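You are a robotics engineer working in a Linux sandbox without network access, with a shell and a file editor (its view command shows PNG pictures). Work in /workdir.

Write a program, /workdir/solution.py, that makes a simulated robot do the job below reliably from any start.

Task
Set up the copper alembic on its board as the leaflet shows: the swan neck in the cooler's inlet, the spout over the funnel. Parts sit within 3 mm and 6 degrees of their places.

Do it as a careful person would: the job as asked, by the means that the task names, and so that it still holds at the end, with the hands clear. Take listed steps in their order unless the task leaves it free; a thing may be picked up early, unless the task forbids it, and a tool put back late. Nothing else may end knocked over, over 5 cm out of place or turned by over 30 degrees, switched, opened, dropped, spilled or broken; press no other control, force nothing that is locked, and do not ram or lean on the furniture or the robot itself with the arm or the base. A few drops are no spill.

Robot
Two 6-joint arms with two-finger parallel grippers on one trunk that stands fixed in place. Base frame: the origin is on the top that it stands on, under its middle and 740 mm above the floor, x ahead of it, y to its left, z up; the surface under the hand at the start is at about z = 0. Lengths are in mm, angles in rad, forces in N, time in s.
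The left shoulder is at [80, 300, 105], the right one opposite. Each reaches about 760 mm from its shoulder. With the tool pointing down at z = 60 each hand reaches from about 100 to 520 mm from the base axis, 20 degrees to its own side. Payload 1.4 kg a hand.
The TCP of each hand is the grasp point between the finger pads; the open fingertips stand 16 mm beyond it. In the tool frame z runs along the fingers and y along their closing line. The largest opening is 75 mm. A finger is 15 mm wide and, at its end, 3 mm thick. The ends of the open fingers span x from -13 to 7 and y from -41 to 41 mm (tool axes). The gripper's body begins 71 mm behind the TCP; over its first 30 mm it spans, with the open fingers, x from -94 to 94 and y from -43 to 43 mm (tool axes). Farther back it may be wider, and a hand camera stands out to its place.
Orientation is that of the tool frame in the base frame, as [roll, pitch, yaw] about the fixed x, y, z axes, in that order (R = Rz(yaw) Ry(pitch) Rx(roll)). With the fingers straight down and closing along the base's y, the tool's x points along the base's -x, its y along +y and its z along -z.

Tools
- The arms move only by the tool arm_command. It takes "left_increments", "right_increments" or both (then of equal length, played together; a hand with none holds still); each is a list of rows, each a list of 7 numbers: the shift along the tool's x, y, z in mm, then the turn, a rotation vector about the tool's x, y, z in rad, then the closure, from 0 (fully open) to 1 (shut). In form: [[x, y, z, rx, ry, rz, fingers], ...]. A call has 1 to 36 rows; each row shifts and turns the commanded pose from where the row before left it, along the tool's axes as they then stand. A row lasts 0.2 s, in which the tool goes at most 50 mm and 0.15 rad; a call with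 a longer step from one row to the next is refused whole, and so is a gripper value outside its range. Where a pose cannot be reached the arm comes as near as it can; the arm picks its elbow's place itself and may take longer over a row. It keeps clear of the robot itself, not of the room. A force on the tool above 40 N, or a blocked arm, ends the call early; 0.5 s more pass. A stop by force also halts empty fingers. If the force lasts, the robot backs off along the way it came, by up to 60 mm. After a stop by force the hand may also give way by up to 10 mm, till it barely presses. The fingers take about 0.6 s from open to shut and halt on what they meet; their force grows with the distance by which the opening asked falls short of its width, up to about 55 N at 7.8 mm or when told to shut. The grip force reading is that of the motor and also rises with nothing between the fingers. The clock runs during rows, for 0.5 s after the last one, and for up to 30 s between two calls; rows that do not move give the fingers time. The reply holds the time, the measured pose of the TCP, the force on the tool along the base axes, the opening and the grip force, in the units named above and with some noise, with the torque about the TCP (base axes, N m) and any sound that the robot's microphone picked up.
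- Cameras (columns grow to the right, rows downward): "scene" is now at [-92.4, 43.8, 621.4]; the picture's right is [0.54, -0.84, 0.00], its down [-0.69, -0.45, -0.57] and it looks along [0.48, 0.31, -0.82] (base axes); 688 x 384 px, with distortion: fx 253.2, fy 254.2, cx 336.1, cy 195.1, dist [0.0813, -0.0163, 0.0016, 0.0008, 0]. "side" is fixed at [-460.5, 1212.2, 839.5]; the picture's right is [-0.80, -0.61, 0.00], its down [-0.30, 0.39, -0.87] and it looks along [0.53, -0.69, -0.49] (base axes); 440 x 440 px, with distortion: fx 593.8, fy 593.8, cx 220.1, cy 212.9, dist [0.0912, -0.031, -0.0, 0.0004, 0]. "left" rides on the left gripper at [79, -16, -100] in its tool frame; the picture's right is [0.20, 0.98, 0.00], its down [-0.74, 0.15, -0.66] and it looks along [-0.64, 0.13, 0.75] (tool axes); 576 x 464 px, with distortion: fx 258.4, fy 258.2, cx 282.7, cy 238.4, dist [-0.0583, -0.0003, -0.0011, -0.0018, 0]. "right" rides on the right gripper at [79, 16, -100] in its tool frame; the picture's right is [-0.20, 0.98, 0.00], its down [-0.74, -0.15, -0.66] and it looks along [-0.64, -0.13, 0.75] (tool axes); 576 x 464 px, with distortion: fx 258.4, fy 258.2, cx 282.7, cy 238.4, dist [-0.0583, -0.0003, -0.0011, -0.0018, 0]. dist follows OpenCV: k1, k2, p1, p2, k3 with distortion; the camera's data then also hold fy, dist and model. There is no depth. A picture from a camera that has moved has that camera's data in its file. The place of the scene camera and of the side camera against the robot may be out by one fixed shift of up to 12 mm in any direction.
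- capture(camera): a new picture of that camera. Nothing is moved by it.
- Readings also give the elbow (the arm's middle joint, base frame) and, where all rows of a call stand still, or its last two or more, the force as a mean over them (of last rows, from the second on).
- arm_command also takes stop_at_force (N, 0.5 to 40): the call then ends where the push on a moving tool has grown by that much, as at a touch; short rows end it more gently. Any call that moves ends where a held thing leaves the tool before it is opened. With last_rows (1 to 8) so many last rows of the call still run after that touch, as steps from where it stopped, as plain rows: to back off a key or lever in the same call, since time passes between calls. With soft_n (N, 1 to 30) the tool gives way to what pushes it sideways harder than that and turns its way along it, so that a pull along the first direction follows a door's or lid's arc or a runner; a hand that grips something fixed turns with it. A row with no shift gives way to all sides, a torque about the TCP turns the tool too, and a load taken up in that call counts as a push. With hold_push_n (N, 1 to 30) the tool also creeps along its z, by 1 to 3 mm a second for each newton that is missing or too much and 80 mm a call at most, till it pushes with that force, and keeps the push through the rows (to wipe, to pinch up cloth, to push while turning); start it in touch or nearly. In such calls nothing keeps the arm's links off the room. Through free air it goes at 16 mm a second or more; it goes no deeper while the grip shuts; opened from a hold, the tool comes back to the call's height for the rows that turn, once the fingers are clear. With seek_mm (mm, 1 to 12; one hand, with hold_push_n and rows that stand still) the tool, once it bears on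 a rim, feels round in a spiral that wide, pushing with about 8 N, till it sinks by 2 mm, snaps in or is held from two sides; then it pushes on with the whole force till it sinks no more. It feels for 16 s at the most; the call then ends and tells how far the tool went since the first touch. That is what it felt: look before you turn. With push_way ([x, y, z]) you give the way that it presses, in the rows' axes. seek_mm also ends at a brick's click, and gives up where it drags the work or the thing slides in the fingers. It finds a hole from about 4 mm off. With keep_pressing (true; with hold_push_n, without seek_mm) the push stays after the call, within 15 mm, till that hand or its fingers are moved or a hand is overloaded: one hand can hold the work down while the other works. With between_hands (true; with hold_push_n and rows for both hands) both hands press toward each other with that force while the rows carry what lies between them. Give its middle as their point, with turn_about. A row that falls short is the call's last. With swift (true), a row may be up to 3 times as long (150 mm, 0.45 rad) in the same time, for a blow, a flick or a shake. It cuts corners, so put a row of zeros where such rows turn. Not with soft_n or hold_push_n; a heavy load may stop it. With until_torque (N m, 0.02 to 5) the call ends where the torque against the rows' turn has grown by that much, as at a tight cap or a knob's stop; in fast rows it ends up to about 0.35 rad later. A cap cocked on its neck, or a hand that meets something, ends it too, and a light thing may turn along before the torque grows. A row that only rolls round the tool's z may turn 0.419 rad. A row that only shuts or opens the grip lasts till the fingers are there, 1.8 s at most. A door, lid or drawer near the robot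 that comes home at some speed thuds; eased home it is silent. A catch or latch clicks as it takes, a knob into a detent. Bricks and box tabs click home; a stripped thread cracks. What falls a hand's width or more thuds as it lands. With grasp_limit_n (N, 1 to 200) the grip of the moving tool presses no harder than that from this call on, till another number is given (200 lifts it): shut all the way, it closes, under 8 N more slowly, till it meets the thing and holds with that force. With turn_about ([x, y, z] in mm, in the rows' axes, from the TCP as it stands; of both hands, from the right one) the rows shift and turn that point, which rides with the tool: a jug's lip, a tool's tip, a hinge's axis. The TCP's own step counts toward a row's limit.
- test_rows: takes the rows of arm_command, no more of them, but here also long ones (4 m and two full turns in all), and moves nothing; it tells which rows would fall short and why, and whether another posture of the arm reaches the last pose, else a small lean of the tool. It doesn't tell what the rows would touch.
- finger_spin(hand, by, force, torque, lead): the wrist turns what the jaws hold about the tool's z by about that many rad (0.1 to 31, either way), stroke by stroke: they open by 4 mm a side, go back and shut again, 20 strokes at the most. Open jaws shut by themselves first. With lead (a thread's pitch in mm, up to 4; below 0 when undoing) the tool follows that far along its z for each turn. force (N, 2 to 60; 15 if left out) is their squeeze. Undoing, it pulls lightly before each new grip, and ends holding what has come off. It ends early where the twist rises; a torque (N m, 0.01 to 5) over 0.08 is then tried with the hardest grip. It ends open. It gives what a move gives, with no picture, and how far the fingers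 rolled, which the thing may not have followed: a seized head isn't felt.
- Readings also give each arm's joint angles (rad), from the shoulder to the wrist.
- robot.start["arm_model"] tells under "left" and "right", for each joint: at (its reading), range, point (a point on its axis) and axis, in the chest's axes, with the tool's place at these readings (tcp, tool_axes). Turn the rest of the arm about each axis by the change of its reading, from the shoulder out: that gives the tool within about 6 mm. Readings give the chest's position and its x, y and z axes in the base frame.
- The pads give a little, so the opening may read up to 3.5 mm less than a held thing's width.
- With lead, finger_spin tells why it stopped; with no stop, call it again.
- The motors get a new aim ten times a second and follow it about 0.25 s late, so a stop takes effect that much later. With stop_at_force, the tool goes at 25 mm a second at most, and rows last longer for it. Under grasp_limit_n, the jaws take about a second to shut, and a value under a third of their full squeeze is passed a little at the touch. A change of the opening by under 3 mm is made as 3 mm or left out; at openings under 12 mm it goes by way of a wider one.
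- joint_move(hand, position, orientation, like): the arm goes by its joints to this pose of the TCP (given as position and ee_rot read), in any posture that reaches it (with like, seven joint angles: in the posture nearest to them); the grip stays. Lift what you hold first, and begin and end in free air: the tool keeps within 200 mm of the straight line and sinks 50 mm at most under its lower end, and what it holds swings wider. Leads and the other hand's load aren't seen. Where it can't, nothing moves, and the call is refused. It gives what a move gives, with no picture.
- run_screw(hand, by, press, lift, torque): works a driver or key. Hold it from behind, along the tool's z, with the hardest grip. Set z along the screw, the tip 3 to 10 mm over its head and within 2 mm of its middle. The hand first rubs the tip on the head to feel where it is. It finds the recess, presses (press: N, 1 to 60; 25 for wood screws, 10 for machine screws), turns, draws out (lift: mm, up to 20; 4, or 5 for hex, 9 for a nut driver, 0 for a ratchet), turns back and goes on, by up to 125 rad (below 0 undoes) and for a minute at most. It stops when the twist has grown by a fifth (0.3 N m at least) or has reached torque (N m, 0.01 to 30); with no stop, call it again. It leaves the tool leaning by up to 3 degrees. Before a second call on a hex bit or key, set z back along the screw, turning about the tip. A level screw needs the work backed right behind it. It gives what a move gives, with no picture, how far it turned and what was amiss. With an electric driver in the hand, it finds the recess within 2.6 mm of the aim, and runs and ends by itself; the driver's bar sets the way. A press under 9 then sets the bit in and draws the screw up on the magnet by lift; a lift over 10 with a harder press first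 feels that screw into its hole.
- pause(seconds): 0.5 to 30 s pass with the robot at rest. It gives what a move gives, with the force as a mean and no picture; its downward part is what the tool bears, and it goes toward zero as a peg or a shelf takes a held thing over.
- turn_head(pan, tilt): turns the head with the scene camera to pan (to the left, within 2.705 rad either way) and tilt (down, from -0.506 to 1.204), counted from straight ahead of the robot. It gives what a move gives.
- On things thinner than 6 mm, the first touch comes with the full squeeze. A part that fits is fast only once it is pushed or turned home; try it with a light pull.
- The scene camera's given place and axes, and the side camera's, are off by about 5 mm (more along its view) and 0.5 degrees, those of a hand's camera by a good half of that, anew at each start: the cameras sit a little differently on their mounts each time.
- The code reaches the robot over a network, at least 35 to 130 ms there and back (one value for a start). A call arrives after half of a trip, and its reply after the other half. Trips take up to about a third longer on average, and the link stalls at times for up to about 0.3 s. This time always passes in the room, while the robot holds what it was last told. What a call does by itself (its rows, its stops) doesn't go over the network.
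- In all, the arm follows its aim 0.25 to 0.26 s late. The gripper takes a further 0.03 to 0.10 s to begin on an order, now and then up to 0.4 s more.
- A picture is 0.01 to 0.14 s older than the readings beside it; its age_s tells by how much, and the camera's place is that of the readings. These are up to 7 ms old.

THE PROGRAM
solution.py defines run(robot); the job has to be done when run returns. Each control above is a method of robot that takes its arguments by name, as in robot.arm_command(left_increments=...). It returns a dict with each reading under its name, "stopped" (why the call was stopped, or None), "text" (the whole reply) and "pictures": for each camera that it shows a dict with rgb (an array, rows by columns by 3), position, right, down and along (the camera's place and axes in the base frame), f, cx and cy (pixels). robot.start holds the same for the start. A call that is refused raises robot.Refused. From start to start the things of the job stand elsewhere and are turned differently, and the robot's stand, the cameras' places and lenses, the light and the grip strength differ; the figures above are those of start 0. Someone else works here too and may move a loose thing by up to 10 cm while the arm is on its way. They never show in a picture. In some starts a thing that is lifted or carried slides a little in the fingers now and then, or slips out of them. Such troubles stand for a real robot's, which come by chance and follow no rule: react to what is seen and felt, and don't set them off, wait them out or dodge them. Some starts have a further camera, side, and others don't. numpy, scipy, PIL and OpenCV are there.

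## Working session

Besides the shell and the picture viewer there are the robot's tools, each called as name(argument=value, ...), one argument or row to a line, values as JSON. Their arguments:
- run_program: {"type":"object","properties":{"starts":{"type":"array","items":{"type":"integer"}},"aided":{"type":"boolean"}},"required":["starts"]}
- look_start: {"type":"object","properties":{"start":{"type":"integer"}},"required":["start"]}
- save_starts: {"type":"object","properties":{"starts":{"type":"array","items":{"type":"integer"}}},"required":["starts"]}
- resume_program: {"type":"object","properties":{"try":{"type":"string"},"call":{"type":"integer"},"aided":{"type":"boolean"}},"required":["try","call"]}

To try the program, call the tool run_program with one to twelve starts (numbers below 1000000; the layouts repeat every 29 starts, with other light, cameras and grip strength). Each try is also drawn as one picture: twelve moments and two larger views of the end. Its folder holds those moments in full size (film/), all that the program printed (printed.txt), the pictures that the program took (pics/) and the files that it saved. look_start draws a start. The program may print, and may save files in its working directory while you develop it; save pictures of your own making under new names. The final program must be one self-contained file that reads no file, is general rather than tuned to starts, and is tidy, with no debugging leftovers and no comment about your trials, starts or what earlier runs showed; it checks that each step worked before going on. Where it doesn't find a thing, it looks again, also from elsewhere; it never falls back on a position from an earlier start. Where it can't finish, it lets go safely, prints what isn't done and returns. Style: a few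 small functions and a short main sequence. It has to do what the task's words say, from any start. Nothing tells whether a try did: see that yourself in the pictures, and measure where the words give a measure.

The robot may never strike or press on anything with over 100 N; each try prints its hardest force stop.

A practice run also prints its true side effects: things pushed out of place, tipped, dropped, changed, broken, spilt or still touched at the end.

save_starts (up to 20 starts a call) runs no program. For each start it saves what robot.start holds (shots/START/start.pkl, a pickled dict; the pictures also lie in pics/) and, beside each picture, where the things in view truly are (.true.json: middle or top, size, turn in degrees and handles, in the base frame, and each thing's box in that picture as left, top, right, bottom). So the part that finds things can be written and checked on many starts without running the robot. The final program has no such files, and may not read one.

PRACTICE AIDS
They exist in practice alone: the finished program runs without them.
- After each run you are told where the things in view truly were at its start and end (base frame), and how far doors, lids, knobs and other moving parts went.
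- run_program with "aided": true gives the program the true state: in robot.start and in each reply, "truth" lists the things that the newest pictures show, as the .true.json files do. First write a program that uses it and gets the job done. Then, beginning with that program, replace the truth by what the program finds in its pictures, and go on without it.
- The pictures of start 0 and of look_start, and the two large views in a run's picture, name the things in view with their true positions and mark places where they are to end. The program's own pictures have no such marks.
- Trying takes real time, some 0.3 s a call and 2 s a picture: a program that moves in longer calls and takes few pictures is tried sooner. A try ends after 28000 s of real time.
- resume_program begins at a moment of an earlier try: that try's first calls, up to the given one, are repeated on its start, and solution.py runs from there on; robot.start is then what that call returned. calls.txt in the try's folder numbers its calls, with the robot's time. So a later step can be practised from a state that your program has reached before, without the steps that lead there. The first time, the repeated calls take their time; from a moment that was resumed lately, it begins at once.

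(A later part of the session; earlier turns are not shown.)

```bash
cd /workdir; cat src/01_math.py src/02_shapes.py src/03_parts.py
```

```text
"""Assembles the copper alembic on its board.

The arms are calibrated against the board by their hand cameras, every part is found and followed by fitting
its shape to the edges in the pictures, and each is steered into its seat by sight, in the leaflet's order.
Lengths are in mm and angles in rad; poses are 4 x 4 matrices.
"""
from contextlib import suppress
from dataclasses import dataclass, field, replace
from functools import cache, cached_property
from itertools import islice

import cv2
import numpy as np
from scipy.linalg import block_diag
from scipy.ndimage import map_coordinates
from scipy.spatial import ConvexHull
from scipy.spatial.transform import Rotation

RANDOM = np.random.default_rng(0)


class Trouble(Exception):
    """A step that did not work."""


# ---------------------------------------------------------------- poses

def norm(v):
    return np.linalg.norm(v, axis=-1)


def unit(v):
    return v / (norm(v)[..., None] + 1e-12)


def wrap(angle, period=2 * np.pi):
    return (angle + period / 2) % period - period / 2


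def pose(rotation=np.eye(3), position=(0, 0, 0)):
    T = np.eye(4)
    T[:3, :3], T[:3, 3] = rotation, position
    return T


def shift(x=0., y=0., z=0.):
    return pose(position=(x, y, z))


def spin(axis, angle):
    """The turn about 'x', 'y' or 'z'; an array of angles gives an array of poses."""
    j, k = {'x': (1, 2), 'y': (2, 0), 'z': (0, 1)}[axis]
    T = np.tile(np.eye(4), np.shape(angle) + (1, 1))
    T[..., j, j] = T[..., k, k] = np.cos(angle)
    T[..., k, j], T[..., j, k] = np.sin(angle), -np.sin(angle)
    return T


def inv(T):
    return np.linalg.inv(T)


def apply(T, points):
    return np.asarray(points) @ np.swapaxes(T[..., :3, :3], -1, -2) + (T[:3, 3] if T.ndim == 2 else T[..., None, :3, 3])


def to_pose(twist):
    return pose(Rotation.from_rotvec(twist[3:]).as_matrix(), twist[:3])


def to_twist(T):
    return np.r_[T[:3, 3], Rotation.from_matrix(T[:3, :3]).as_rotvec()]


def adjoint(T):
    A = block_diag(T[:3, :3], T[:3, :3])
    A[:3, 3:] = np.cross(T[:3, 3], T[:3, :3].T).T
    return A


def heading(T):
    return np.arctan2(T[1, 0], T[0, 0])


def lean(T):
    return np.arccos(np.clip(T[..., 2, 2], -1, 1))


def between(A, B, count):
    """Poses on the straight way from A to B, without A."""
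    twist = to_twist(inv(A) @ B)
    return np.array([A @ to_pose(twist * k / count) for k in range(1, count + 1)])


# ---------------------------------------------------------------- shapes
# A shape gives the signed distance of points from it, points on its skin, sets of points whose convex hulls
# cover it, and the edges that an eye sees on it. Its tone names the colours that it may show.

POINT, TANGENT, OUTWARD, RIM, LABEL, WEIGHT, SHAPE = slice(0, 3), slice(3, 6), slice(6, 9), 9, 10, 11, 12


def spread(a, b, step):
    count = max(1, round(norm(b - a) / step))
    return a + np.outer((np.arange(count) + .5) / count, b - a)


def spokes(radius, step):
    angle = np.linspace(0, 2 * np.pi, max(8, int(2 * np.pi * radius / step)), endpoint=False)
    return np.c_[np.cos(angle), np.sin(angle), 0 * angle]


def line_distance(points, line):
    start, run = line[:-1], np.diff(line, axis=0)
    offset = points[..., None, :] - start
    share = np.clip((offset * run).sum(-1) / (run * run).sum(-1), 0, 1)
    return norm(offset - share[..., None] * run).min(-1)


def straight_edge(a, b, outward, rim, label, eye, step):
    tangent = unit(b - a)
    seen = max(norm(np.cross(tangent, unit(eye - a))), .05)
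    points = spread(a, b, step / seen)
    rest = np.r_[tangent, outward, rim, label, min(1, norm(b - a) * seen / step)]
    return np.c_[points, np.tile(rest, (len(points), 1))]


def round_edge(points, spoke, outward, rim, label):
    ones = np.ones(len(points))
    return np.c_[points, spoke[:, [1, 0, 2]] * (-1, 1, 0), outward, rim * ones, label * ones, ones]


class Lathe:
    """A solid of revolution about z. Its profile of (r, z) runs outwards along the bottom, up, and back."""

    def __init__(self, tone, profile):
        self.tone, self.profile = tone, np.array(profile, float)
        self.normals = unit(np.diff(self.profile, axis=0))[:, ::-1] * (1, -1)
        self.low, self.high = np.array([0, self.profile[:, 1].min() - 4]), self.profile.max(0) + 4

    @cached_property
    def table(self):
        grid = np.stack(np.meshgrid(*[np.arange(a, b + 1, .5) for a, b in zip(self.low, self.high)], indexing='ij'), -1)
        r, z, inside = grid[..., 0], grid[..., 1] + 1e-6, False
        for a, b in zip(self.profile, np.roll(self.profile, -1, 0)):
            if a[1] != b[1]:
                inside ^= ((a[1] > z) != (b[1] > z)) & (r < a[0] + (z - a[1]) * (b[0] - a[0]) / (b[1] - a[1]))
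        return line_distance(grid, self.profile) * np.where(inside, -1, 1)

    def distance(self, points):
        flat = np.stack([np.hypot(points[..., 0], points[..., 1]), points[..., 2]], -1)
        near = np.clip(flat, self.low, self.high)
        inner = map_coordinates(self.table, np.moveaxis((near - self.low) * 2, -1, 0), order=1)
        outer = norm(flat - near)
        return np.where(outer > 0, np.maximum(outer + 4, np.hypot(inner, outer)), inner)

    def skin(self, step):
        along = np.r_[0, np.cumsum(norm(np.diff(self.profile, axis=0)))]
        marks = np.arange(step / 2, along[-1], step)
        rings = zip(*[np.interp(marks, along, column) for column in self.profile.T])
        return np.vstack([spokes(r, step) * r + (0, 0, z) for r, z in rings])

    def hulls(self):
        return [np.vstack([spokes(r, r / 3 + 1) * r + (0, 0, z) for r, z in self.profile])]

    def edges(self, eye, step):
        found = []
        for i, (r, z) in enumerate(self.profile[1:-1]):
            spoke, (m, n) = spokes(r, step), self.normals[i:i + 2]
            points, below, above = spoke * r + (0, 0, z), spoke * m[0] + (0, 0, m[1]), spoke * n[0] + (0, 0, n[1])
            front = [((eye - points) * normal).sum(1) > 0 for normal in (below, above)]
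            rim = (front[0] != front[1]) & (m[0] * n[1] > m[1] * n[0])
            crease = front[0] & front[1] & (m @ n < .8)
            found.append(round_edge(points, spoke, unit(below + above), rim, 2 * i + 1)[rim | crease])
        for i, (a, b, n) in enumerate(zip(self.profile, self.profile[1:], self.normals)):
            cosine = (a[0] - n[1] * (eye[2] - a[1]) / n[0]) / (norm(eye[:2]) + 1e-6) if n[0] > .05 else 1
            for sign in (1, -1) if abs(cosine) < 1 else ():
                angle = np.arctan2(eye[1], eye[0]) + sign * np.arccos(cosine)
                lifted = [np.array([r * np.cos(angle), r * np.sin(angle), z]) for r, z in (a, b, n)]
                found.append(straight_edge(*lifted, 1, 2 * i, eye, step))
        return np.vstack(found)


class Pipe:
    """A round rod along a line of points."""

    def __init__(self, tone, radius, line):
        self.tone, self.radius, self.line = tone, radius, np.array(line, float)

    def distance(self, points):
        return line_distance(points, self.line) - self.radius

    def skin(self, step):
        middle = np.vstack([spread(a, b, step) for a, b in zip(self.line, self.line[1:])] + [self.line[-1:]])
        return np.vstack([middle + side * self.radius for side in np.r_[np.eye(3)[:2], -np.eye(3)[:2]]])

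    def hulls(self):
        ball = unit(np.array(box(*[(-1, 0, 1)] * 3))) * self.radius
        return [np.linspace(a + ball, b + ball, 5).reshape(-1, 3) for a, b in zip(self.line, self.line[1:])]

    def edges(self, eye, step):
        found = []
        for i, (a, b) in enumerate(zip(self.line, self.line[1:])):
            tangent = unit(b - a)
            toward = eye - a - (eye - a) @ tangent * tangent
            cosine = min(1, self.radius / norm(toward))
            for sign in (1, -1):
                n = cosine * unit(toward) + sign * np.sqrt(1 - cosine ** 2) * np.cross(tangent, unit(toward))
                found.append(straight_edge(a + self.radius * n, b + self.radius * n, n, 1, i, eye, step))
        return np.vstack(found)


class Block:
    """The convex hull of some corners, with round holes (x, y, radius, depth) in its top."""

    def __init__(self, tone, corners, holes=()):
        hull = ConvexHull(corners)
        self.tone, self.holes, self.corners, self.top = tone, holes, hull.points, hull.points[:, 2].max()
        self.planes, normal = np.unique(hull.equations.round(6), axis=0), hull.equations[:, :3]
        self.lines = [(*hull.points[np.delete(hull.simplices[i], k)], normal[i], normal[j])
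                      for i, neighbours in enumerate(hull.neighbors) for k, j in enumerate(neighbours)
                      if i < j and normal[i] @ normal[j] < .999]

    def distance(self, points):
        distance = (points @ self.planes[:, :3].T + self.planes[:, 3]).max(-1)
        for x, y, radius, depth in self.holes:
            distance = np.maximum(distance, np.minimum(radius - norm(points[..., :2] - (x, y)), points[..., 2] - self.top + depth))
        return distance

    def skin(self, step):
        low, high = self.corners.min(0), self.corners.max(0)
        grid = np.stack(np.meshgrid(*[np.linspace(a, b, int((b - a) / step) + 2) for a, b in zip(low, high)]), -1).reshape(-1, 3)
        heights = grid @ self.planes[:, :3].T + self.planes[:, 3]
        points = grid - heights.max(1, keepdims=True) * self.planes[heights.argmax(1), :3]
        return points[(np.abs(heights.max(1)) < step / 2) & (np.abs(self.distance(points)) < .5)]

    def hulls(self):
        return [np.vstack([np.linspace(a, b, 5) for a, b, _, _ in self.lines])]

    def edges(self, eye, step):
        found = [np.zeros((0, SHAPE))]
        for i, (a, b, m, n) in enumerate(self.lines):
            fronts = int((eye - a) @ m > 0) + int((eye - a) @ n > 0)
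            if fronts:
                found.append(straight_edge(a, b, unit(m + n), fronts == 1, i, eye, 1.5 * step))
        for i, (x, y, radius, _) in enumerate(self.holes if eye[2] > self.top else ()):
            spoke = spokes(radius, step)
            found.append(round_edge(spoke * radius + (x, y, self.top), spoke, unit((0, 0, 1) - spoke), 0, 100 + i))
        return np.vstack(found)


def box(xs, ys, zs):
    return [(x, y, z) for x in xs for y in ys for z in zs]


class Body:
    """Shapes that move together."""

    def __init__(self, *shapes):
        self.shapes = shapes

    @cached_property
    def bounds(self):
        points = np.vstack([shape.corners if isinstance(shape, Block) else shape.skin(2) for shape in self.shapes])
        return points.min(0) - 1, points.max(0) + 1

    @cached_property
    def middle(self):
        return sum(self.bounds) / 2

    @cached_property
    def radius(self):
        return norm(self.bounds[1] - self.middle)

    @cached_property
    def skin(self):
        return np.vstack([shape.skin(9) for shape in self.shapes])

    def distance(self, points, within=50):
        """Signed distances, exact only up to `within`."""
        distance = norm(points - np.clip(points, *self.bounds))
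        near = distance <= within
        if near.any():
            distance[near] = np.min([shape.distance(points[near]) for shape in self.shapes], axis=0)
        return distance

    def edges(self, eye, step):
        found = [shape.edges(eye, step) for shape in self.shapes]
        return np.vstack([np.c_[edges, np.full(len(edges), i)] for i, edges in enumerate(found)])


# ---------------------------------------------------------------- the things of the job

@dataclass(frozen=True)
class Grip:
    """Where the pads meet a part: their middle in its frame, the width there, and the opening to come with."""
    y: float
    z: float
    width: float
    opening: float = 75.
    merit: float = 1.


@dataclass
class Kind:
    """What is known of a thing beforehand."""
    body: Body
    symmetry: int = 1               # how many turns about the upright look the same; 0 if it is round
    support: str = None             # the thing on which it is to sit,
    seat: tuple = None              # where on that,
    depth: float = 0.               # and how deep it enters there
    grips: tuple = ()
    squeeze: float = 40.
    stances: tuple = (shift(),)     # the poses in which it can rest on the table
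    feet: tuple = ((0, 0, 0),)      # the points that have to meet their places
    home: tuple = None              # the rest in which it is kept, and its pose there
    facing: bool = False            # whether it always faces the robot
    stray: float = 600.             # how far to the side of the board it is looked for
    twins: int = 1                  # how many turns only its details tell apart
    mirrors: bool = False           # whether it mirrors the table, so that its edges are faint


def turned(tone, *numbers):
    return Lathe(tone, np.reshape(numbers, (-1, 2)))


ANY = 'blue brass copper dark grey wood'
LEGS = [(42 * np.cos(angle), 42 * np.sin(angle)) for angle in np.radians([30, 150, 270])]
HOLES = [(-70, 20, 26, 8), (75, 20, 12.3, 14), (75, -37, 21, 8)] + [(x - 70, y + 20, 4.2, 12) for x, y in LEGS]
STEPS = [Block('table', box((x - 8, x + 8), ys, (0, z))) for x in (0, 65)
         for ys, z in (((-93, -57), 160), ((-57, -7), 122), ((-7, 43), 84), ((43, 93), 46))]
PEGS = [Pipe('brass', 3, [(x, y, z), (x, y, z + 21)]) for x in (0, 65) for y, z in ((-75, 160), (-32, 122))]
PHIALS = [Pipe(ANY, 14, [(x, y, 14), (x, y, 62)]) for x in (-185, -123, -61) for y in (0, 62, 124, 186)]
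CARD = [(x + thickness, y, z) for x, z in ((-96, 0), (39, 265)) for thickness in (0, 3) for y in (-210, 210)]

KINDS = {
    'board': Kind(Body(Block('wood', box((-135, 135), (-75, 75), (0, 23)), HOLES)), twins=2),
    'leaflet': Kind(Body(Block('grey', CARD)), facing=True, stray=250),
    'other kit': Kind(Body(*STEPS, *PEGS, *PHIALS), facing=True, stray=750),
    'helmet rest': Kind(Body(Block('wood', box((-80, 80), (-33, 33), (0, 40)))), 2),
    'glass rest': Kind(Body(Block('wood', box((-55, 55), (-25, 25), (0, 40)))), 2),
    'burner': Kind(
        Body(turned('grey', 0, 0, 24.9, 0, 24.9, 26.1, 21.4, 31.6, 18.3, 33.6, 8.9, 36.3, 8.9, 42.2, 3.1, 44.7, 3.1, 50.5, 1.9, 52.2, 0, 52.2)),
        0, 'board', (-70, 20, 15), 8, (Grip(0, 28, 50, 70), Grip(0, 28, 50, 61, .5), Grip(0, 52, 18, 32, .25)), mirrors=True),
    'tripod': Kind(
        Body(turned('dark', 33.2, 76, 33.2, 72.2, 46.8, 72.2, 46.8, 80, 33.2, 80, 33.2, 76),
             *[Pipe('dark grey', 3.3, [(x, y, 2), (x, y, 72)]) for x, y in LEGS]),
        3, 'board', (-70, 20, 11), 12, (Grip(39, 80, 16, 42), Grip(-39, 80, 16, 42)), feet=[(x, y, 0) for x, y in LEGS], twins=24),
    'pot': Kind(
        Body(turned('copper', 0, 0, 28, 0, 31.4, 3.1, 31.4, 8.1, 41.8, 8.1, 45.5, 14, 49.1, 24, 50.4, 30, 50.2, 36, 49.2, 42, 47.7, 48,
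                    44.8, 53, 41.6, 58, 36.1, 64.6, 27.8, 70.2, 27.8, 91.8, 25.5, 91.8, 25.5, 10, 0, 10)),
        0, 'tripod', (0, 0, 72), 8, (Grip(0, 90, 55),)),
    'sieve': Kind(
        Body(turned('brass', 0, 0, 20.8, 0, 23.6, 3, 23.6, 16, 27.5, 16, 27.5, 19, 2.9, 19, 2.9, 30, 6.8, 30, 6.8, 41, 5.4, 42, 0, 42)),
        0, 'pot', (0, 0, 76), 16, (Grip(0, 39.5, 14, 44),)),
    'column': Kind(
        Body(turned('copper', 23.2, 40, 23.2, 12, 29, 12, 29, 0, 32.4, 0, 32.4, 16, 25.9, 22, 25.9, 62.2, 23.2, 62.2, 23.2, 40)),
        0, 'pot', (0, 0, 83), 12, (Grip(0, 50, 52),)),
    'pillar': Kind(
        Body(turned('wood copper brass', 0, 0, 10.3, 0, 11.7, 1.5, 11.7, 14.5, 15.8, 14.5, 15.8, 22.6, 10.9, 33.4, 12.8, 58, 11, 83.7, 16, 92, 16, 104, 0, 104),
             turned('brass', 0, 103.5, 7.9, 103.5, 7.9, 114.5, 6.4, 116, 0, 116)),
        0, 'board', (75, 20, 9), 14, (Grip(0, 102, 32, 62),), home=('helmet rest', shift(55, 0, 26))),
    'bottle': Kind(
        Body(turned('blue dark', 0, 0, 19.8, 0, 19.8, 37.2, 8.9, 49.3, 8.9, 59.7, 6.1, 59.7, 6.1, 30, 0, 30)),
        0, 'board', (75, -37, 15), 8, (Grip(0, 32, 40, 68),)),
    'funnel': Kind(
        Body(turned('grey', 0, 0, 2.3, 0, 4.1, 1.6, 4.1, 20.5, 9, 20.5, 9, 23.7, 19.2, 36.7, 19.2, 44.2, 17.2, 44.2, 17.2, 37, 2, 23.5, 0, 23.5)),
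        0, 'bottle', (0, 0, 40), 20, (Grip(0, 44, 38, 64),), 20, (), home=('glass rest', shift(30, 0, 20))),
    'cooler': Kind(
        Body(turned('copper', 0, 0, 29.4, 0, 29.4, 80.2, 26.4, 80.2, 26.4, 14, 0, 14),
             turned('brass', 0, 82.4, 9, 82.4, 9, 100.3, 7, 100.3, 7, 85, 0, 85),
             Pipe('brass', 2.6, [(0, -28, 23), (0, -53.4, 18.6), (0, -57.3, 13.6), (0, -57.3, 6)])),
        1, 'pillar', (0, 0, 104), 12, (Grip(0, 64, 58),), twins=60),
    'helmet': Kind(
        Body(turned('copper', 0, 0, 20, 0, 22, 2.2, 22, 14.5, 28.1, 14.5, 28.1, 30.3, 26.5, 38.6, 21.1, 45.6, 15.3, 51.6, 10.4, 54.3,
                    10.4, 66, 6.8, 66, 6.8, 10, 0, 10),
             Pipe('copper wood', 3.8, [(20, 0, 35.5), (41, 0, 54.6), (49, 0, 59.9), (58, 0, 60.2), (131, 0, 38.8), (139, 0, 34.7),
                                  (143.9, 0, 27), (145.3, 0, 21.6), (145.3, 0, -11)])),
        1, 'column', (0, 0, 48), 14, (Grip(0, 33, 57), Grip(0, 70, 21, 44)),
        stances=(shift(z=2.2) @ spin('y', -.1), shift(z=22) @ spin('y', .06)),
        feet=[(0, 0, 0), (145, 0, -13)], home=('helmet rest', shift(-45, 0, 26) @ spin('z', .436))),
    'thermometer': Kind(
        Body(turned('grey', 0, 45, 3.7, 45, 3.7, 97, 2, 100, 0, 100),
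             turned('copper', 0, 0, 1.6, 0, 2.9, 1, 2.9, 20, 4.9, 20, 6.2, 21.3, 6.2, 32, 8.9, 32, 8.9, 46, 0, 46)),
        0, 'helmet', (0, 0, 34), 32, (Grip(0, 51, 18, 44), Grip(0, 68, 7.4, 40)), 15, (), home=('glass rest', shift(30, 0, 8))),
}
ORDER = ('burner', 'tripod', 'pot', 'sieve', 'column', 'pillar', 'bottle', 'funnel', 'cooler', 'helmet', 'thermometer')
```

```bash
cd /workdir; cat src/04_kin.py src/05_picture.py src/05b_colour.py
```

```text
# ---------------------------------------------------------------- the robot's build

SIDE = {'left': 1, 'right': -1}
LOWEST = np.array([-2.583, -1.535, .035, -1.535, .035, -2.059])
HIGHEST = np.array([3.019, 2.059, 3.054, 1.535, 3.106, 2.059])
PARKED = np.array([0, -.7, 1.7, .5, np.pi / 2, 0])
UPPER_ARM, FOREARM, FOREARM_BEND, WRIST, HAND, HAND_OFFSET = 264., 245., 60., 74., 166.3, 44.
OPENING = 75.


def links(hand, q):
    """The frames of the six links, the tool last, for joint angles of any leading shape."""
    side, q = SIDE[hand], np.moveaxis(np.asarray(q), -1, 0)
    frames = [shift(60, 300 * side, 105) @ spin('z', -side * q[0])]
    for step in (shift(x=20) @ spin('y', q[1]), shift(z=UPPER_ARM) @ spin('y', q[2]),
                 shift(-FOREARM_BEND, 0, FOREARM) @ spin('y', q[3]),
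                 shift(z=WRIST) @ spin('x', side * (np.pi / 2 - q[4])),
                 spin('z', -side * q[5]) @ shift(HAND_OFFSET, 0, HAND)):
        frames.append(frames[-1] @ step)
    return np.array(frames)


def joint_angles(hand, T, stretch=.975):
    """The joint angles for tool poses of any leading shape; the elbow is out of range where they are too far."""
    side = SIDE[hand]
    x, y, z = np.moveaxis((T @ (-HAND_OFFSET, 0, -HAND, 1))[..., :3] - (60, 300 * side, 105), -1, 0)
    yaw = np.arctan2(y, x)
    R = spin('z', -yaw) @ T
    pitch = (np.arctan2(R[..., 0, 2], R[..., 2, 2]) + 1) % (2 * np.pi) - 1
    swing = -np.arcsin(np.clip(R[..., 1, 2], -1, 1))
    R = spin('x', -swing) @ spin('y', -pitch) @ R
    out, up = np.hypot(x, y) - 20 - WRIST * np.sin(pitch), z - WRIST * np.cos(pitch)
    length = np.hypot(FOREARM, FOREARM_BEND)
    cosine = (out ** 2 + up ** 2 - UPPER_ARM ** 2 - length ** 2) / (2 * UPPER_ARM * length)
    bend = np.arccos(np.clip(cosine, -1, 1))
    shoulder = np.arctan2(out, up) - np.arctan2(length * np.sin(bend), UPPER_ARM + length * np.cos(bend))
    elbow = np.where(np.abs(cosine) <= stretch, bend + np.arctan2(FOREARM_BEND, FOREARM), -1)
    return np.stack([-side * yaw, shoulder, elbow, pitch - shoulder - elbow, np.pi / 2 - side * swing,
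                     -side * np.arctan2(R[..., 1, 0], R[..., 0, 0])], -1)


def slack(q):
    """How far the joints are from their ends, and the wrist from the first joint's axis, where the arm cannot steer."""
    upper, fore, wrist = np.moveaxis(np.cumsum(q[..., 1:4], -1), -1, 0)
    radius = 20 + UPPER_ARM * np.sin(upper) + FOREARM * np.sin(fore) - FOREARM_BEND * np.cos(fore) + WRIST * np.sin(wrist)
    return np.minimum(np.minimum(q - LOWEST, HIGHEST - q).min(-1), (radius - 20) / 300)


def aim(azimuth, tilt):
    """The tool's turn with its fingers tilted from straight down toward the azimuth, closing level."""
    return spin('z', azimuth) @ spin('y', np.pi - tilt)


def weight_torques(hand, frames):
    """The arm's own weight as torques on joints 2 to 5, in N m."""
    masses = [(1, (0, 0, 130), 1.5), (2, (-50, 0, 120), 1.), (3, (0, 0, 60), .8), (5, (-44, 0, -110), .8)]
    axes = [frames[1][..., :3, 1], frames[2][..., :3, 1], frames[3][..., :3, 1], -SIDE[hand] * frames[4][..., :3, 0]]
    torques = np.zeros(frames.shape[1:-2] + (4,))
    for link, centre, mass in masses:
        for j, axis in enumerate(axes[:link]):
            arm = (frames[link] @ (*centre, 1))[..., :3] - frames[j + 1][..., :3, 3]
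            torques[..., j] += .00981 * mass * (arm[..., 0] * axis[..., 1] - arm[..., 1] * axis[..., 0])
    return torques


@cache
def fingers(width):
    """Both fingers at this opening, from cross sections (z, near x, far x, thickness, gap)."""
    sections = [(14.2, 7.5, -4.7, 2.5, 0), (-12.6, 8, -27.4, 6.8, .6), (-52, 8.2, -63.5, 23, 2.5)]
    blocks = []
    for side in (1, -1):
        cuts = [[(x, side * (width / 2 + y), z) for x, y in ((near, gap), (near, thick), (far, gap), (.7 * far + .3 * near, gap + 2.5))]
                for z, near, far, thick, gap in sections]
        blocks += [Block('dark', cuts[0] + cuts[1]), Block('dark', cuts[1] + cuts[2])]
    return Body(*blocks)


PALM = Body(Block('dark', box((-96, 12), (-64, 64), (-90, -52))))


@cache
def hand_body(hand):
    """The hand behind its fingers, with the stick that carries the camera."""
    y = -16 * SIDE[hand]
    return Body(*PALM.shapes, Pipe('dark', 36, [(-44, 0, -170), (-44, 0, -100)]), Pipe('dark', 9, [(-20, 0, -122), (65, y, -114)]),
                Pipe('dark', 20, [(78, y, -112), (86, y, -112)]))


def beads(a, b, radius, step):
    a, b = np.array(a, float), np.array(b, float)
    points = np.linspace(a, b, int(norm(b - a) / step) + 2)
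    return np.c_[points, np.full(len(points), radius)]


ARM_BALLS = {1: beads((0, 0, 110), (0, 0, 264), 46, 50),
             2: np.vstack([beads((-60, 0, 0), (-60, 0, 245), 42, 45)]),
             3: np.array([(-62, 0, 74, 44), (0, 0, 74, 40)], float)}


@cache
def hand_balls(hand, width):
    """Balls (x, y, z, radius) in the tool's frame that cover the hand and its camera."""
    balls = [beads((-44, 0, -170), (-44, 0, -100), 34, 25), beads((-20, 0, -122), (65, -16 * SIDE[hand], -114), 9, 15),
             [(82, -16 * SIDE[hand], -112, 22)]]
    balls += [beads((x, -36, -78), (x, 36, -78), 18, 18) for x in (-80, -56, -32, -8)]
    for side in (1, -1):
        y = side * width / 2
        balls += [beads((x, y + side * 1.5, 13), (x2, y + side * 4, -12), 2, 4) for x, x2 in ((6, 6), (1, -10), (-3.5, -25))]
        balls += [beads((x, y + side * 4.5, -16), (x2, y + side * 13, -54), 4.5, 7) for x, x2 in ((4, 4), (-12, -30), (-26, -60))]
        balls += [beads((2, y + side * 11, -30), (2, y + side * 21, -54), 5, 8), beads((0, y + side * 14, -64), (-84, y + side * 14, -64), 12, 14)]
    return np.vstack(balls)


FOOT = Body(Block('dark', box((-38, 38), (-102, 102), (0, 8))), Lathe('dark', [(0, 0), (45, 0), (45, 60), (62, 70), (62, 150), (0, 150)]))
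POST = Body(Lathe('dark', [(0, 0), (60, 0), (60, 50), (48, 60), (48, 120), (0, 120)]), Pipe('dark', 28, [(0, 0, 80), (-160, 0, 400), (-120, 0, 640)]))
TRUNK = [(POST, shift()), (FOOT, shift(60, 300)), (FOOT, shift(60, -300))]
# ---------------------------------------------------------------- fitting shapes to the edges in a picture

class Picture:
    def __init__(self, data):
        axes = Rotation.from_matrix(np.c_[data['right'], data['down'], data['along']]).as_matrix()
        self.given, self.rgb = pose(axes, data['position']), data['rgb']
        self.focal, self.centre = np.array([data['f'], data.get('fy', data['f'])]), np.array([data['cx'], data['cy']])
        self.distortion, self.size = data.get('dist', np.zeros(5)), np.array(self.rgb.shape[1::-1])
        self.image = cv2.GaussianBlur(self.rgb.astype('f4'), (0, 0), .6)
        self.blurred = {}

    def project(self, points):
        depth = np.maximum(points[..., 2], 5)
        x, y = points[..., 0] / depth, points[..., 1] / depth
        k1, k2, p1, p2, k3 = self.distortion
        rr = np.minimum(x * x + y * y, 4)
        gain = 1 + rr * (k1 + rr * (k2 + rr * k3))
        bent = [x * gain + 2 * p1 * x * y + p2 * (rr + 2 * x * x), y * gain + p1 * (rr + 2 * y * y) + 2 * p2 * x * y]
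        return np.stack(bent, -1) * self.focal + self.centre

    def shows(self, points):
        pixels = self.project(points)
        return (points[..., 2] > 15) & ((pixels > 3) & (pixels < self.size - 4)).all(-1)

    def covered(self, bodies):
        """The pixels taken by (body, pose in the camera's frame) pairs."""
        mask = np.zeros(self.size[::-1], 'u1')
        for points in (apply(T, hull) for body, T in bodies for shape in body.shapes for hull in shape.hulls()):
            points = points[points[:, 2] > .2 * norm(points)]
            if len(points):
                cv2.fillConvexPoly(mask, cv2.convexHull(self.project(points).round().astype('i4')), 1)
        return cv2.dilate(mask, None) > 0

    @cached_property
    def grain(self):
        """The direction of the edges as (cos, sin) of twice their angle, of length 1 on a clear edge."""
        light = np.log(cv2.GaussianBlur(self.image, (0, 0), .7) + 30)
        dx, dy = cv2.Sobel(light, -1, 1, 0) / 8, cv2.Sobel(light, -1, 0, 1) / 8
        xx, yy, xy = (dx * dx).sum(2), (dy * dy).sum(2), (dx * dy).sum(2)
        return np.dstack([xx - yy, 2 * xy]) / (xx + yy + 4e-4 + 1.5 * cv2.GaussianBlur(xx + yy, (0, 0), 2))[..., None] * 2

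    def agreement(self, pixels, normals, blur):
        """How well each row of pixels lies on edges with these normals."""
        if blur not in self.blurred:
            self.blurred[blur] = cv2.GaussianBlur(self.grain, (0, 0), blur)
        wanted = np.stack([normals[..., 0] ** 2 - normals[..., 1] ** 2, 2 * normals[..., 0] * normals[..., 1]], -1).astype('f4')
        return (cv2.remap(self.blurred[blur], pixels.astype('f4'), None, cv2.INTER_LINEAR) * wanted).sum(2).mean(1)

    def crossings(self, pixels, normals, reach):
        """Where edges cross the normal through each pixel, and their contrast."""
        steps, across = np.arange(-reach - 1, reach + 1.1, .5), normals[:, None, ::-1] * (1, -1)
        line = pixels[:, None] + steps[:, None] * normals[:, None]
        colour = sum(cv2.remap(self.image, (line + k * across).astype('f4'), None, cv2.INTER_CUBIC,
                               borderMode=cv2.BORDER_REPLICATE) for k in (-1, 0, 1)) / 3
        slope = norm(colour[:, 2:] - colour[:, :-2])
        before, here, after = slope[:, :-2], slope[:, 1:-1], slope[:, 2:]
        peak = (here > before) & (here >= after)
        where = steps[2:-2] + peak * .25 * (before - after) / np.minimum(before - 2 * here + after, -1e-6)
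        return where, peak * here / (colour[:, 2:-2].mean(2) + 30)


def unhidden(points, bodies, margin=0.):
    """Which points, in the camera's frame, are not behind any of the (body, pose) pairs."""
    seen, ways, depth = np.ones(len(points), bool), unit(points), norm(points)
    for body, T in bodies:
        middle = apply(T, body.middle)
        first = np.maximum(depth - ways @ middle - body.radius, 1.5)
        last = np.minimum(depth - ways @ middle + body.radius, depth)
        near = seen & (norm(np.cross(ways, middle)) < body.radius + margin) & (first < last)
        if near.any():
            steps = first[near, None] + np.outer((last - first)[near], np.linspace(0, 1, 52) ** 1.5)
            rays = points[near, None] - ways[near, None] * steps[..., None]
            seen[near] = (body.distance(apply(inv(T), rays), margin) > np.minimum(margin, steps / 20) - .12).all(1)
    return seen


def outline(picture, body, T, others=(), spacing=3.):
    """The edges of a body at pose T, in the camera's frame, that the picture should show."""
    eye = inv(T)[:3, 3]
    edges = body.edges(eye, spacing * max(norm(eye - body.middle), 60) / picture.focal[0])
    edges = edges[picture.shows(apply(T, edges[:, POINT]))]
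    edges = edges[unhidden(apply(T, edges[:, POINT] + .15 * edges[:, OUTWARD]), [(body, T)])]
    return edges[unhidden(apply(T, edges[:, POINT] + .15 * edges[:, OUTWARD]), others, 1.5)]


def linearise(picture, edges, T):
    """The edges' pixels, their outward normals, and the pixels' change with a twist of the pose."""
    points = apply(T, edges[:, POINT])
    pixels = picture.project(points)
    slope = np.stack([(picture.project(points + step / 100) - pixels) * 100 for step in np.eye(3)], -1)
    tangent, outward = [np.einsum('nij,nj->ni', slope, edges[:, k] @ T[:3, :3].T) for k in (TANGENT, OUTWARD)]
    normals = unit(tangent)[:, ::-1] * (1, -1)
    normals *= np.where((normals * outward).sum(1) < 0, -1, 1)[:, None]
    return pixels, normals, np.concatenate([slope, np.cross(points[:, None], slope)], -1)


def search(picture, pixels, normals, motion, covariance):
    """The few twists, likely under the covariance, that best lay the pixels on edges."""
    values, vectors = np.linalg.eigh(covariance)
    root = vectors * np.sqrt(np.maximum(values, 0))
    _, spans, modes = np.linalg.svd((motion @ root).reshape(-1, 6) / np.sqrt(len(pixels)), full_matrices=False)
    count = max(1, (spans > .4).sum())
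    spans, basis = spans[:count], root @ modes[:count].T
    moves = (motion @ basis).reshape(-1, count).T.astype('f4')
    tries = RANDOM.normal(size=(3000 if spans[0] > 4 else 600, count)) * 1.3
    tries[0], blur = 0, np.clip(spans[0] / 4, 1, 4)
    for keep in (20, 20, 20, 8, 5, 3):
        moved = pixels + (tries.astype('f4') @ moves).reshape(len(tries), -1, 2)
        scores = picture.agreement(moved, normals, round(2 * blur) / 2) * np.exp(-.02 * norm(tries) ** 2)
        best, rest = [], tries[np.argsort(-scores)[:400]]
        while len(rest) and len(best) < keep:
            best.append(rest[0])
            rest = rest[norm((rest - rest[0]) * spans) > 1.5 * blur]
        jitter = RANDOM.normal(size=(30, len(best), count)) * np.minimum(.8 * blur / spans, .7)
        jitter[0] = 0
        tries, blur = (best + jitter).reshape(-1, count), max(1, .7 * blur)
    return np.array(best) @ basis.T


def nearest_crossing(where, contrast, expected, tolerance):
    weights = (contrast > .015) * contrast / (contrast + .05) * np.exp(-.5 * ((where - expected[:, None]) / tolerance) ** 2)
    choice = np.arange(len(where)), weights.argmax(1)
    return where[choice], weights[choice]


@dataclass
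class Match:
    """A pose in the camera's frame, the share of its edges that the picture bears out, their count and information."""
    T: np.ndarray
    quality: float = 0.
    count: float = 0.
    information: np.ndarray = None


def refine(picture, edges, T, expected, covariance):
    prior = inv(covariance)
    for tolerance in (2., 1.4, 1., .7, .6):
        pixels, normals, motion = linearise(picture, edges, T)
        slope, twist = np.einsum('ni,nij->nj', normals, motion), np.zeros(6)
        crossings, away = picture.crossings(pixels, normals, max(3, int(3 * tolerance))), to_twist(T @ inv(expected))
        for _ in range(4):
            offsets, weights = nearest_crossing(*crossings, slope @ twist, tolerance)
            weights *= edges[:, WEIGHT]
            weighted = slope.T * weights / tolerance ** 2
            twist = np.linalg.solve(weighted @ slope + prior, weighted @ offsets - prior @ away)
        T = to_pose(twist) @ T
    return Match(T, weights.sum() / edges[:, WEIGHT].sum(), edges[:, WEIGHT].sum(), weighted @ slope)


def track(picture, body, expected, covariance, others=(), usable=None):
    """Fits a body to the picture, starting from its expected pose in the camera's frame."""
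    def edges_at(T):
        edges = outline(picture, body, T, others)
        return edges[usable(edges)] if usable else edges

    edges, matches = edges_at(expected), [Match(expected)]
    if len(edges) < 6:
        return matches[0]
    covariance = covariance + np.diag([.1] * 3 + [1e-4] * 3) ** 2
    pixels, normals, motion = linearise(picture, edges, expected)
    doubt = np.sqrt(np.einsum('nij,jk,nik->n', motion, covariance, motion).mean())
    for twist in search(picture, pixels, normals, motion, covariance) if doubt > 1.2 else [np.zeros(6)]:
        match = Match(to_pose(twist) @ expected)
        for _ in range(2 if doubt > 4 else 1):
            edges = edges_at(match.T) if doubt > 1.2 else edges
            match = refine(picture, edges, match.T, expected, covariance) if len(edges) >= 6 else Match(expected)
        matches.append(match)
    return max(matches, key=lambda match: match.quality)


# ---------------------------------------------------------------- telling things by their colours

# Red and blue against green, and brightness, as logarithms relative to the table top: (mean, spread).
TONES = {'table': ((0, 0, -.08), (.03, .05, .3)), 'wood': ((.13, -.08, -.3), (.05, .08, .3)),
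         'copper': ((.5, -.25, -.85), (.2, .2, .6)), 'brass': ((.12, -.38, -.35), (.05, .14, .3)),
         'grey': ((-.07, .21, -.05), (.04, .07, .25)), 'dark': ((-.06, .2, -1.1), (.04, .12, .4)),
         'blue': ((-.25, .7, -1.2), (.12, .25, .5))}
CELL = 5.
FIELD = np.stack(np.meshgrid(np.arange(-20, 720, CELL), np.arange(-820, 920, CELL), [0.], indexing='ij'), -1)[:, :, 0]


@cache
def probes(body):
    """(points, tones) pairs: a body should show its own tones, or at least not the table, which should show round it."""
    random, inside = np.random.default_rng(0), []
    for shape in body.shapes:
        skin = shape.skin(4)
        inside += [(point, shape.tone) for point in random.choice(skin, int(len(skin) ** .5)) if shape.tone != 'table']
    points, tones = zip(*inside[::1 + len(inside) // 130])
    around = random.choice(points, 1500) + random.normal(size=(1500, 3)) * 12
    around = around[(np.abs(body.distance(around) - 13) < 5) & (around[:, 2] > 0)][:60]
    return (points, tones), (points[::2], [ANY] * len(points[::2])), (around, ['table'] * len(around))


class Colours:
    """How likely it is that each pixel of a shot has each tone. What known bodies cover counts as table."""

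    def __init__(self, shot, known):
        self.picture, self.covered = shot.picture, shot.picture.covered(known)
        red, green, blue = np.moveaxis(np.log(shot.picture.image + 8), -1, 0)
        colours, table = np.dstack([red - green, blue - green, green]), apply(inv(shot.pose), FIELD[20:110:2, 70:280:2])
        columns, rows = shot.picture.project(table[shot.picture.shows(table)]).astype(int).T
        bare = colours[rows, columns][~self.covered[rows, columns]]
        colours = colours - np.median(bare if len(bare) > 30 else colours.reshape(-1, 3), axis=0)
        odds = np.array([(1 + np.square(colours - mean) @ (.1 / width ** 2)) ** -6.5 / width.prod()
                         for mean, width in np.float32(list(TONES.values()))])
        self.maps = {tone: np.where(self.covered, tone == 'table', odd).astype('f4') for tone, odd in zip(TONES, odds / (odds.sum(0) + .2))}

    def image(self, tones):
        return sum(map(self.maps.get, tones.split()))

    def share(self, body, T):
        """How much of a body at pose T, in the camera's frame, shows its own tones."""
        points, tones = probes(body)[0]
        pixels = np.clip(self.picture.project(apply(T, points)).round().astype(int), 0, self.picture.size - 1)
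        alike = [sum(self.maps[name][row, column] for name in tone.split())
                 for (column, row), tone in zip(pixels, tones) if not self.covered[row, column]]
        return (sum(alike) + 1) / (len(alike) + 2)
```

```bash
cd /workdir; cat src/06_fit.py src/07_arm.py
```

```text
# ---------------------------------------------------------------- one estimate of the arms' errors and all poses

UNKNOWNS = 1200
PLAY = np.array([.0012, .001, .001, .002, .002, .003])
ARM_DOUBT = np.r_[6, 3, 3, .008, .016, .016, .025, .012, .016, .05, .03, .07, .001, .001, .004, .005, [.005] * 6]


@dataclass
class Moment:
    """The joint readings and places at one time, and the (camera, place, pose, information) of all that was seen then."""
    state: dict
    sightings: list = field(default_factory=list)

    def relative(self, camera, place):
        """A place's pose in a camera's frame, and how it changes with the unknowns."""
        (camera, camera_slope), (T, slope) = camera.chain(self.state), place.chain(self.state)
        return inv(camera) @ T, adjoint(inv(camera)) @ (slope - camera_slope)


class Estimate:
    """Least squares over all sightings. The joints' play is an unknown of the newest moment alone."""

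    def __init__(self):
        self.x, self.doubt, self.used = np.zeros(UNKNOWNS), np.ones(UNKNOWNS), 0
        self.covariance, self.moments = np.eye(UNKNOWNS), []
        self.old_matrix, self.old_vector = np.zeros((UNKNOWNS, UNKNOWNS)), np.zeros(UNKNOWNS)
        self.play = self.add(np.r_[PLAY, PLAY])

    def add(self, doubt):
        index = np.arange(self.used, self.used + len(doubt))
        if index[-1] >= UNKNOWNS:
            raise Trouble('too many attempts')
        self.used, self.doubt[index], self.covariance[index, index] = index[-1] + 1, doubt, np.square(doubt)
        return index

    def accumulate(self, moment, matrix, vector):
        if not moment.sightings:
            return
        cameras, places, poses, informations = zip(*moment.sightings)
        expected, slopes = zip(*map(moment.relative, cameras, places))
        slope, weight = np.vstack(slopes), block_diag(*informations)
        target = np.concatenate([to_twist(A @ inv(B)) for A, B in zip(poses, expected)]) + slope @ self.x
        if moment is not self.moments[-1]:
            gain = weight @ slope[:, self.play]
            weight = weight - gain @ np.linalg.solve(np.diag(self.doubt[self.play] ** -2) + slope[:, self.play].T @ gain, gain.T)
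            slope[:, self.play] = 0
        active = np.flatnonzero(slope.any(0))
        matrix[np.ix_(active, active)] += slope[:, active].T @ weight @ slope[:, active]
        vector[active] += slope[:, active].T @ weight @ target

    def solve(self):
        while len(self.moments) > 16:
            self.accumulate(self.moments.pop(0), self.old_matrix, self.old_vector)
        n = self.used
        matrix, vector = self.old_matrix[:n, :n] + np.diag(self.doubt[:n] ** -2), self.old_vector[:n].copy()
        for moment in self.moments:
            self.accumulate(moment, matrix, vector)
        self.covariance[:n, :n] = inv(matrix)
        self.x[:n] = self.covariance[:n, :n] @ vector


class Place:
    """A pose on a parent (None for the table), known to within a doubt for each shift and turn of a pivot on it."""

    def __init__(self, estimate, parent, T, doubt, pivot=np.eye(4)):
        self.estimate, self.parent, self.index = estimate, parent, estimate.add(doubt)
        self.start, self.back = T @ pivot, inv(pivot)

    def local(self):
        return self.start @ to_pose(self.estimate.x[self.index]) @ self.back

    def chain(self, state):
        P, slope = self.parent.chain(state) if self.parent else (np.eye(4), np.zeros((6, UNKNOWNS)))
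        slope[:, self.index] += adjoint(P @ self.start @ shift(*self.estimate.x[self.index[:3]]))
        return P @ self.local(), slope


class Head(Place):
    """The scene camera's given pose, with its one unknown shift against the robot."""

    def chain(self, state):
        T, slope = super().chain(state)
        return T @ state['head'], slope


class Tool:
    """An arm's true kinematics: its foot's pose and its joints' offsets, flex and scale are unknowns."""

    def __init__(self, estimate, hand):
        self.estimate, self.hand, self.index, self.foot = estimate, hand, estimate.add(ARM_DOUBT), shift(60, 300 * SIDE[hand])
        self.play = estimate.play[:6] if hand == 'left' else estimate.play[6:]

    def base(self):
        return self.foot @ to_pose(self.estimate.x[self.index[:6]]) @ inv(self.foot)

    def bending(self, q):
        torques = weight_torques(self.hand, links(self.hand, q))[..., None, :]
        spans = (q - (0, .5, 1.3, 1, 1.57, 0))[..., None, :]
        return np.concatenate([np.eye(6) + 0 * spans, np.eye(6)[:, 1:5] * torques, np.eye(6) * spans], -1)

    def error(self, q):
        return self.bending(q) @ self.estimate.x[self.index[6:]] + self.estimate.x[self.play]

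    def frames(self, q):
        return self.base() @ links(self.hand, q + self.error(q))

    def readings(self, T):
        """The joint readings at which the tool is truly at T."""
        true = joint_angles(self.hand, inv(self.base()) @ T)
        return true - self.error(true - self.error(true))

    def chain(self, state):
        q, sign = state[self.hand], -SIDE[self.hand]
        frames = self.frames(q)
        axes = frames[range(6), :3, (2, 1, 1, 1, 0, 2)] * np.c_[[sign, 1, 1, 1, sign, sign]]
        twists = np.c_[np.cross(frames[[0, 1, 2, 3, 4, 4], :3, 3], axes), axes].T
        slope = np.zeros((6, UNKNOWNS))
        slope[:, self.index], slope[:, self.play] = np.c_[adjoint(self.foot), twists @ self.bending(q)], twists
        return frames[5], slope


def tempered(match, body):
    """A match's information, less what the errors of the shape's model take from it."""
    centre = match.T @ shift(*body.middle)
    ray = np.r_[centre[:3, 3], 0, 0, 0]
    blur = max(.15, .001 * norm(ray))
    floor = adjoint(centre) * np.repeat([blur, max(.002, blur / body.radius / 2)], 3)
    floor = floor @ floor.T + np.outer(ray, ray) * (.003 + blur / body.radius / 4) ** 2
    information = np.linalg.solve(np.eye(6) + match.information @ floor, match.information)
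    return (information + information.T) / 2


# ---------------------------------------------------------------- moving an arm

MARGIN = 24.


class Blocked(Trouble):
    """The arm was stopped."""


class NoWay(Trouble):
    """There is no free way for the arm."""


def gaps(points, radii, obstacles, table=0.):
    """The least gap between each row of balls and the table or the (body, pose) pairs, up to 40."""
    gap = np.minimum(points[..., 2] - radii - table, 40)
    reach = np.broadcast_to(radii, gap.shape)
    for body, T in obstacles:
        near = norm(points - apply(T, body.middle)) - reach < body.radius + 40
        if near.any():
            gap[near] = np.minimum(gap[near], body.distance(apply(inv(T), points[near]), 40 + radii.max()) - reach[near])
    return gap.min(-1)


class Arm:
    """Poses are true poses of the tool over the table, as far as the estimate knows them; q are joint readings."""

    def __init__(self, bench, hand):
        self.bench, self.hand, self.tool = bench, hand, Tool(bench.estimate, hand)
        mount = inv(self.reading) @ Picture(bench.robot.start['pictures'][hand]).given
        self.camera = Place(bench.estimate, self.tool, mount, [3] * 3 + [.005] * 3)
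        self.closure, self.load = 0., None

    @property
    def reading(self):
        turn = Rotation.from_euler('xyz', self.bench.readings[self.hand + '_ee_rot'])
        return pose(turn.as_matrix(), self.bench.readings[self.hand + '_position'])

    @property
    def q(self):
        return joint_angles(self.hand, self.reading, 1)

    @property
    def pose(self):
        return self.tool.frames(self.q)[5]

    @property
    def width(self):
        return float(self.bench.readings[self.hand + '_width'])

    def bearing(self, point):
        return np.arctan2(point[1] - 300 * SIDE[self.hand], point[0] - 60)

    def play(self, start, poses, **options):
        """Steps the command through poses given as they read, counted from `start`."""
        rows = [[*to_twist(inv(A) @ B).tolist(), self.closure] for A, B in zip([start, *poses], poses)]
        for i in range(0, len(rows), 36):
            self.bench.order('arm_command', **{self.hand + '_increments': rows[i:i + 36]}, **options)
            if self.bench.readings['stopped']:
                raise Blocked(self.bench.readings['stopped'])

    def as_read(self, T):
        q = self.tool.readings(T)
        if slack(q) < -.02:
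            raise NoWay('out of reach')
        return links(self.hand, q)[5]

    def glide(self, T, step=10., gain=1.):
        """Goes straight to a pose, or this share of the way."""
        start = self.reading
        way = to_twist(inv(start) @ self.as_read(T)) * gain
        self.play(start, between(start, start @ to_pose(way), 1 + int(max(norm(way[:3]) / step, norm(way[3:]) / .06))))

    def settle(self, T, tolerance, points):
        """Corrects the joints' friction until these points of the tool are where T has them, or something holds it back."""
        strain = np.zeros(3)
        for _ in range(12):
            before = apply(self.pose, points)
            error = apply(T, points) - before
            miss = norm(error * (1, 1, .5)).max()
            if norm(strain) > 6 or (miss < tolerance and norm(to_twist(inv(self.pose) @ T)[3:]) < .015):
                return
            gain = 1 if miss > 6 else .7
            self.glide(T, 6, gain)
            strain += (gain * error + before - apply(self.pose, points)).mean(0)

    def over(self, T):
        """Joint readings well above a pose; the tool leans if the wrist cannot keep it as it is."""
        q = self.tool.readings(np.array([shift(z=height) @ T for height in (25, 15, 5, 0)]))
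        q[:, 3] = np.clip(q[:, 3], q[:, 3] - .12, HIGHEST[3] - .04)
        return q[np.argmax(slack(q) > .03)]

    def set_fingers(self, width, **options):
        self.closure = float(np.clip(1 - width / OPENING, 0, 1))
        self.play(np.eye(4), [np.eye(4)] * 3, **options)

    def balls(self, q, width):
        """The centres and radii of balls that cover the arm, and of those that cover the hand."""
        frames, hand = self.tool.frames(q), hand_balls(self.hand, round(width))
        arm = np.concatenate([apply(frames[link], balls[:, :3]) for link, balls in ARM_BALLS.items()], -2)
        return (arm, np.concatenate([balls[:, 3] for balls in ARM_BALLS.values()])), (apply(frames[5], hand[:, :3]), hand[:, 3])

    def clearance(self, q, obstacles, width=None, load=None):
        """The least gap at each row of joint readings; a load is a (body, pose in the hand) pair."""
        arm, hand = self.balls(q, self.width if width is None else width)
        gap = np.minimum(gaps(*arm, obstacles + TRUNK[:1]), gaps(*hand, obstacles + TRUNK, self.bench.floor))
        if load:
            points = apply(self.tool.frames(q)[5] @ load[1], load[0].skin)
            gap = np.minimum(gap, gaps(points, np.zeros(1), obstacles + TRUNK))
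        return gap

    def bodies(self, q):
        """The arm at these joint readings as (body, pose) pairs."""
        frames = self.tool.frames(q)
        line = [frames[1][:3, 3], frames[2][:3, 3], apply(frames[2], (-62, 0, 0)), frames[3][:3, 3], frames[4][:3, 3]]
        wrist = [apply(frames[3], (-62, 0, 74)), frames[4][:3, 3]]
        return [(Body(Pipe('dark', 50, line), Pipe('dark', 44, wrist)), shift()), (hand_body(self.hand), frames[5]), (fingers(round(self.width)), frames[5])]

    def route(self, goal):
        """Joint readings between which the way is straight and free."""
        start, obstacles = self.q, self.bench.obstacles(self, self.load)
        load = self.load and (self.load.body, self.load.place.local())
        ends = np.array([start, goal])
        room = self.clearance(ends, obstacles, load=load)

        def upright(q):
            return (self.tool.frames(q)[5] @ load[1])[:, 2, 2] if load else np.ones(len(q))

        def free(a, b):
            q = np.linspace(a, b, 2 + int(np.abs(b - a).max() / .03))
            needed = np.minimum(MARGIN, (room - 3 + 50 * norm((q[:, None] - ends)[..., :3])).min(1))
            return (slack(q).min() > min(.1, slack(ends).min() - .01) and upright(q).min() > upright(ends).min() - .2
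                    and (self.clearance(q, obstacles, load=load) > needed).all())

        return shortened(connection(start, goal, free), free)

    def travel(self, goal):
        """Goes to joint readings by a free way."""
        way = self.route(goal)
        for a, b in zip(way, way[1:]):
            fine = links(self.hand, np.linspace(a, b, 21))[5]
            steps = np.array([to_twist(inv(A) @ B) for A, B in zip(fine, fine[1:])]) * 20
            count = 2 + int(max(norm(steps[:, :3]).max() / 36, norm(steps[:, 3:]).max() / .11))
            share = np.r_[.25, 1:count, count - .25, count] / count
            self.play(self.reading, links(self.hand, a + np.outer(share, b - a))[5])


def connection(start, goal, free):
    """Grows a tree of free ways from either end until they meet."""
    if free(start, goal):
        return [start, goal]
    trees = [[start]], [[goal]]
    for attempt in range(500):
        via = start + np.clip(RANDOM.uniform(-.3, 1.3), 0, 1) * (goal - start)
        via = via + (RANDOM.normal(size=6) - (0, .8, .5, -.8, 0, 0)) * RANDOM.uniform(.03, min(.6, .15 + attempt / 100))
        if slack(via) < .1 or via[2] < .55 or not free(via, via):
            continue
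        nearest = [sorted(tree, key=lambda way: norm(way[-1] - via))[:3] for tree in trees]
        ways = [next((way for way in near if free(way[-1], via)), None) for near in nearest]
        if all(ways):
            return ways[0] + [via] + ways[1][::-1]
        for tree, way in zip(trees, ways):
            tree += [way + [via]] if way else []
    raise NoWay('no free way')


def shortened(way, free):
    for i in range(len(way) - 2, 0, -1):
        if free(way[i - 1], way[i + 1]):
            del way[i]
    return way
```

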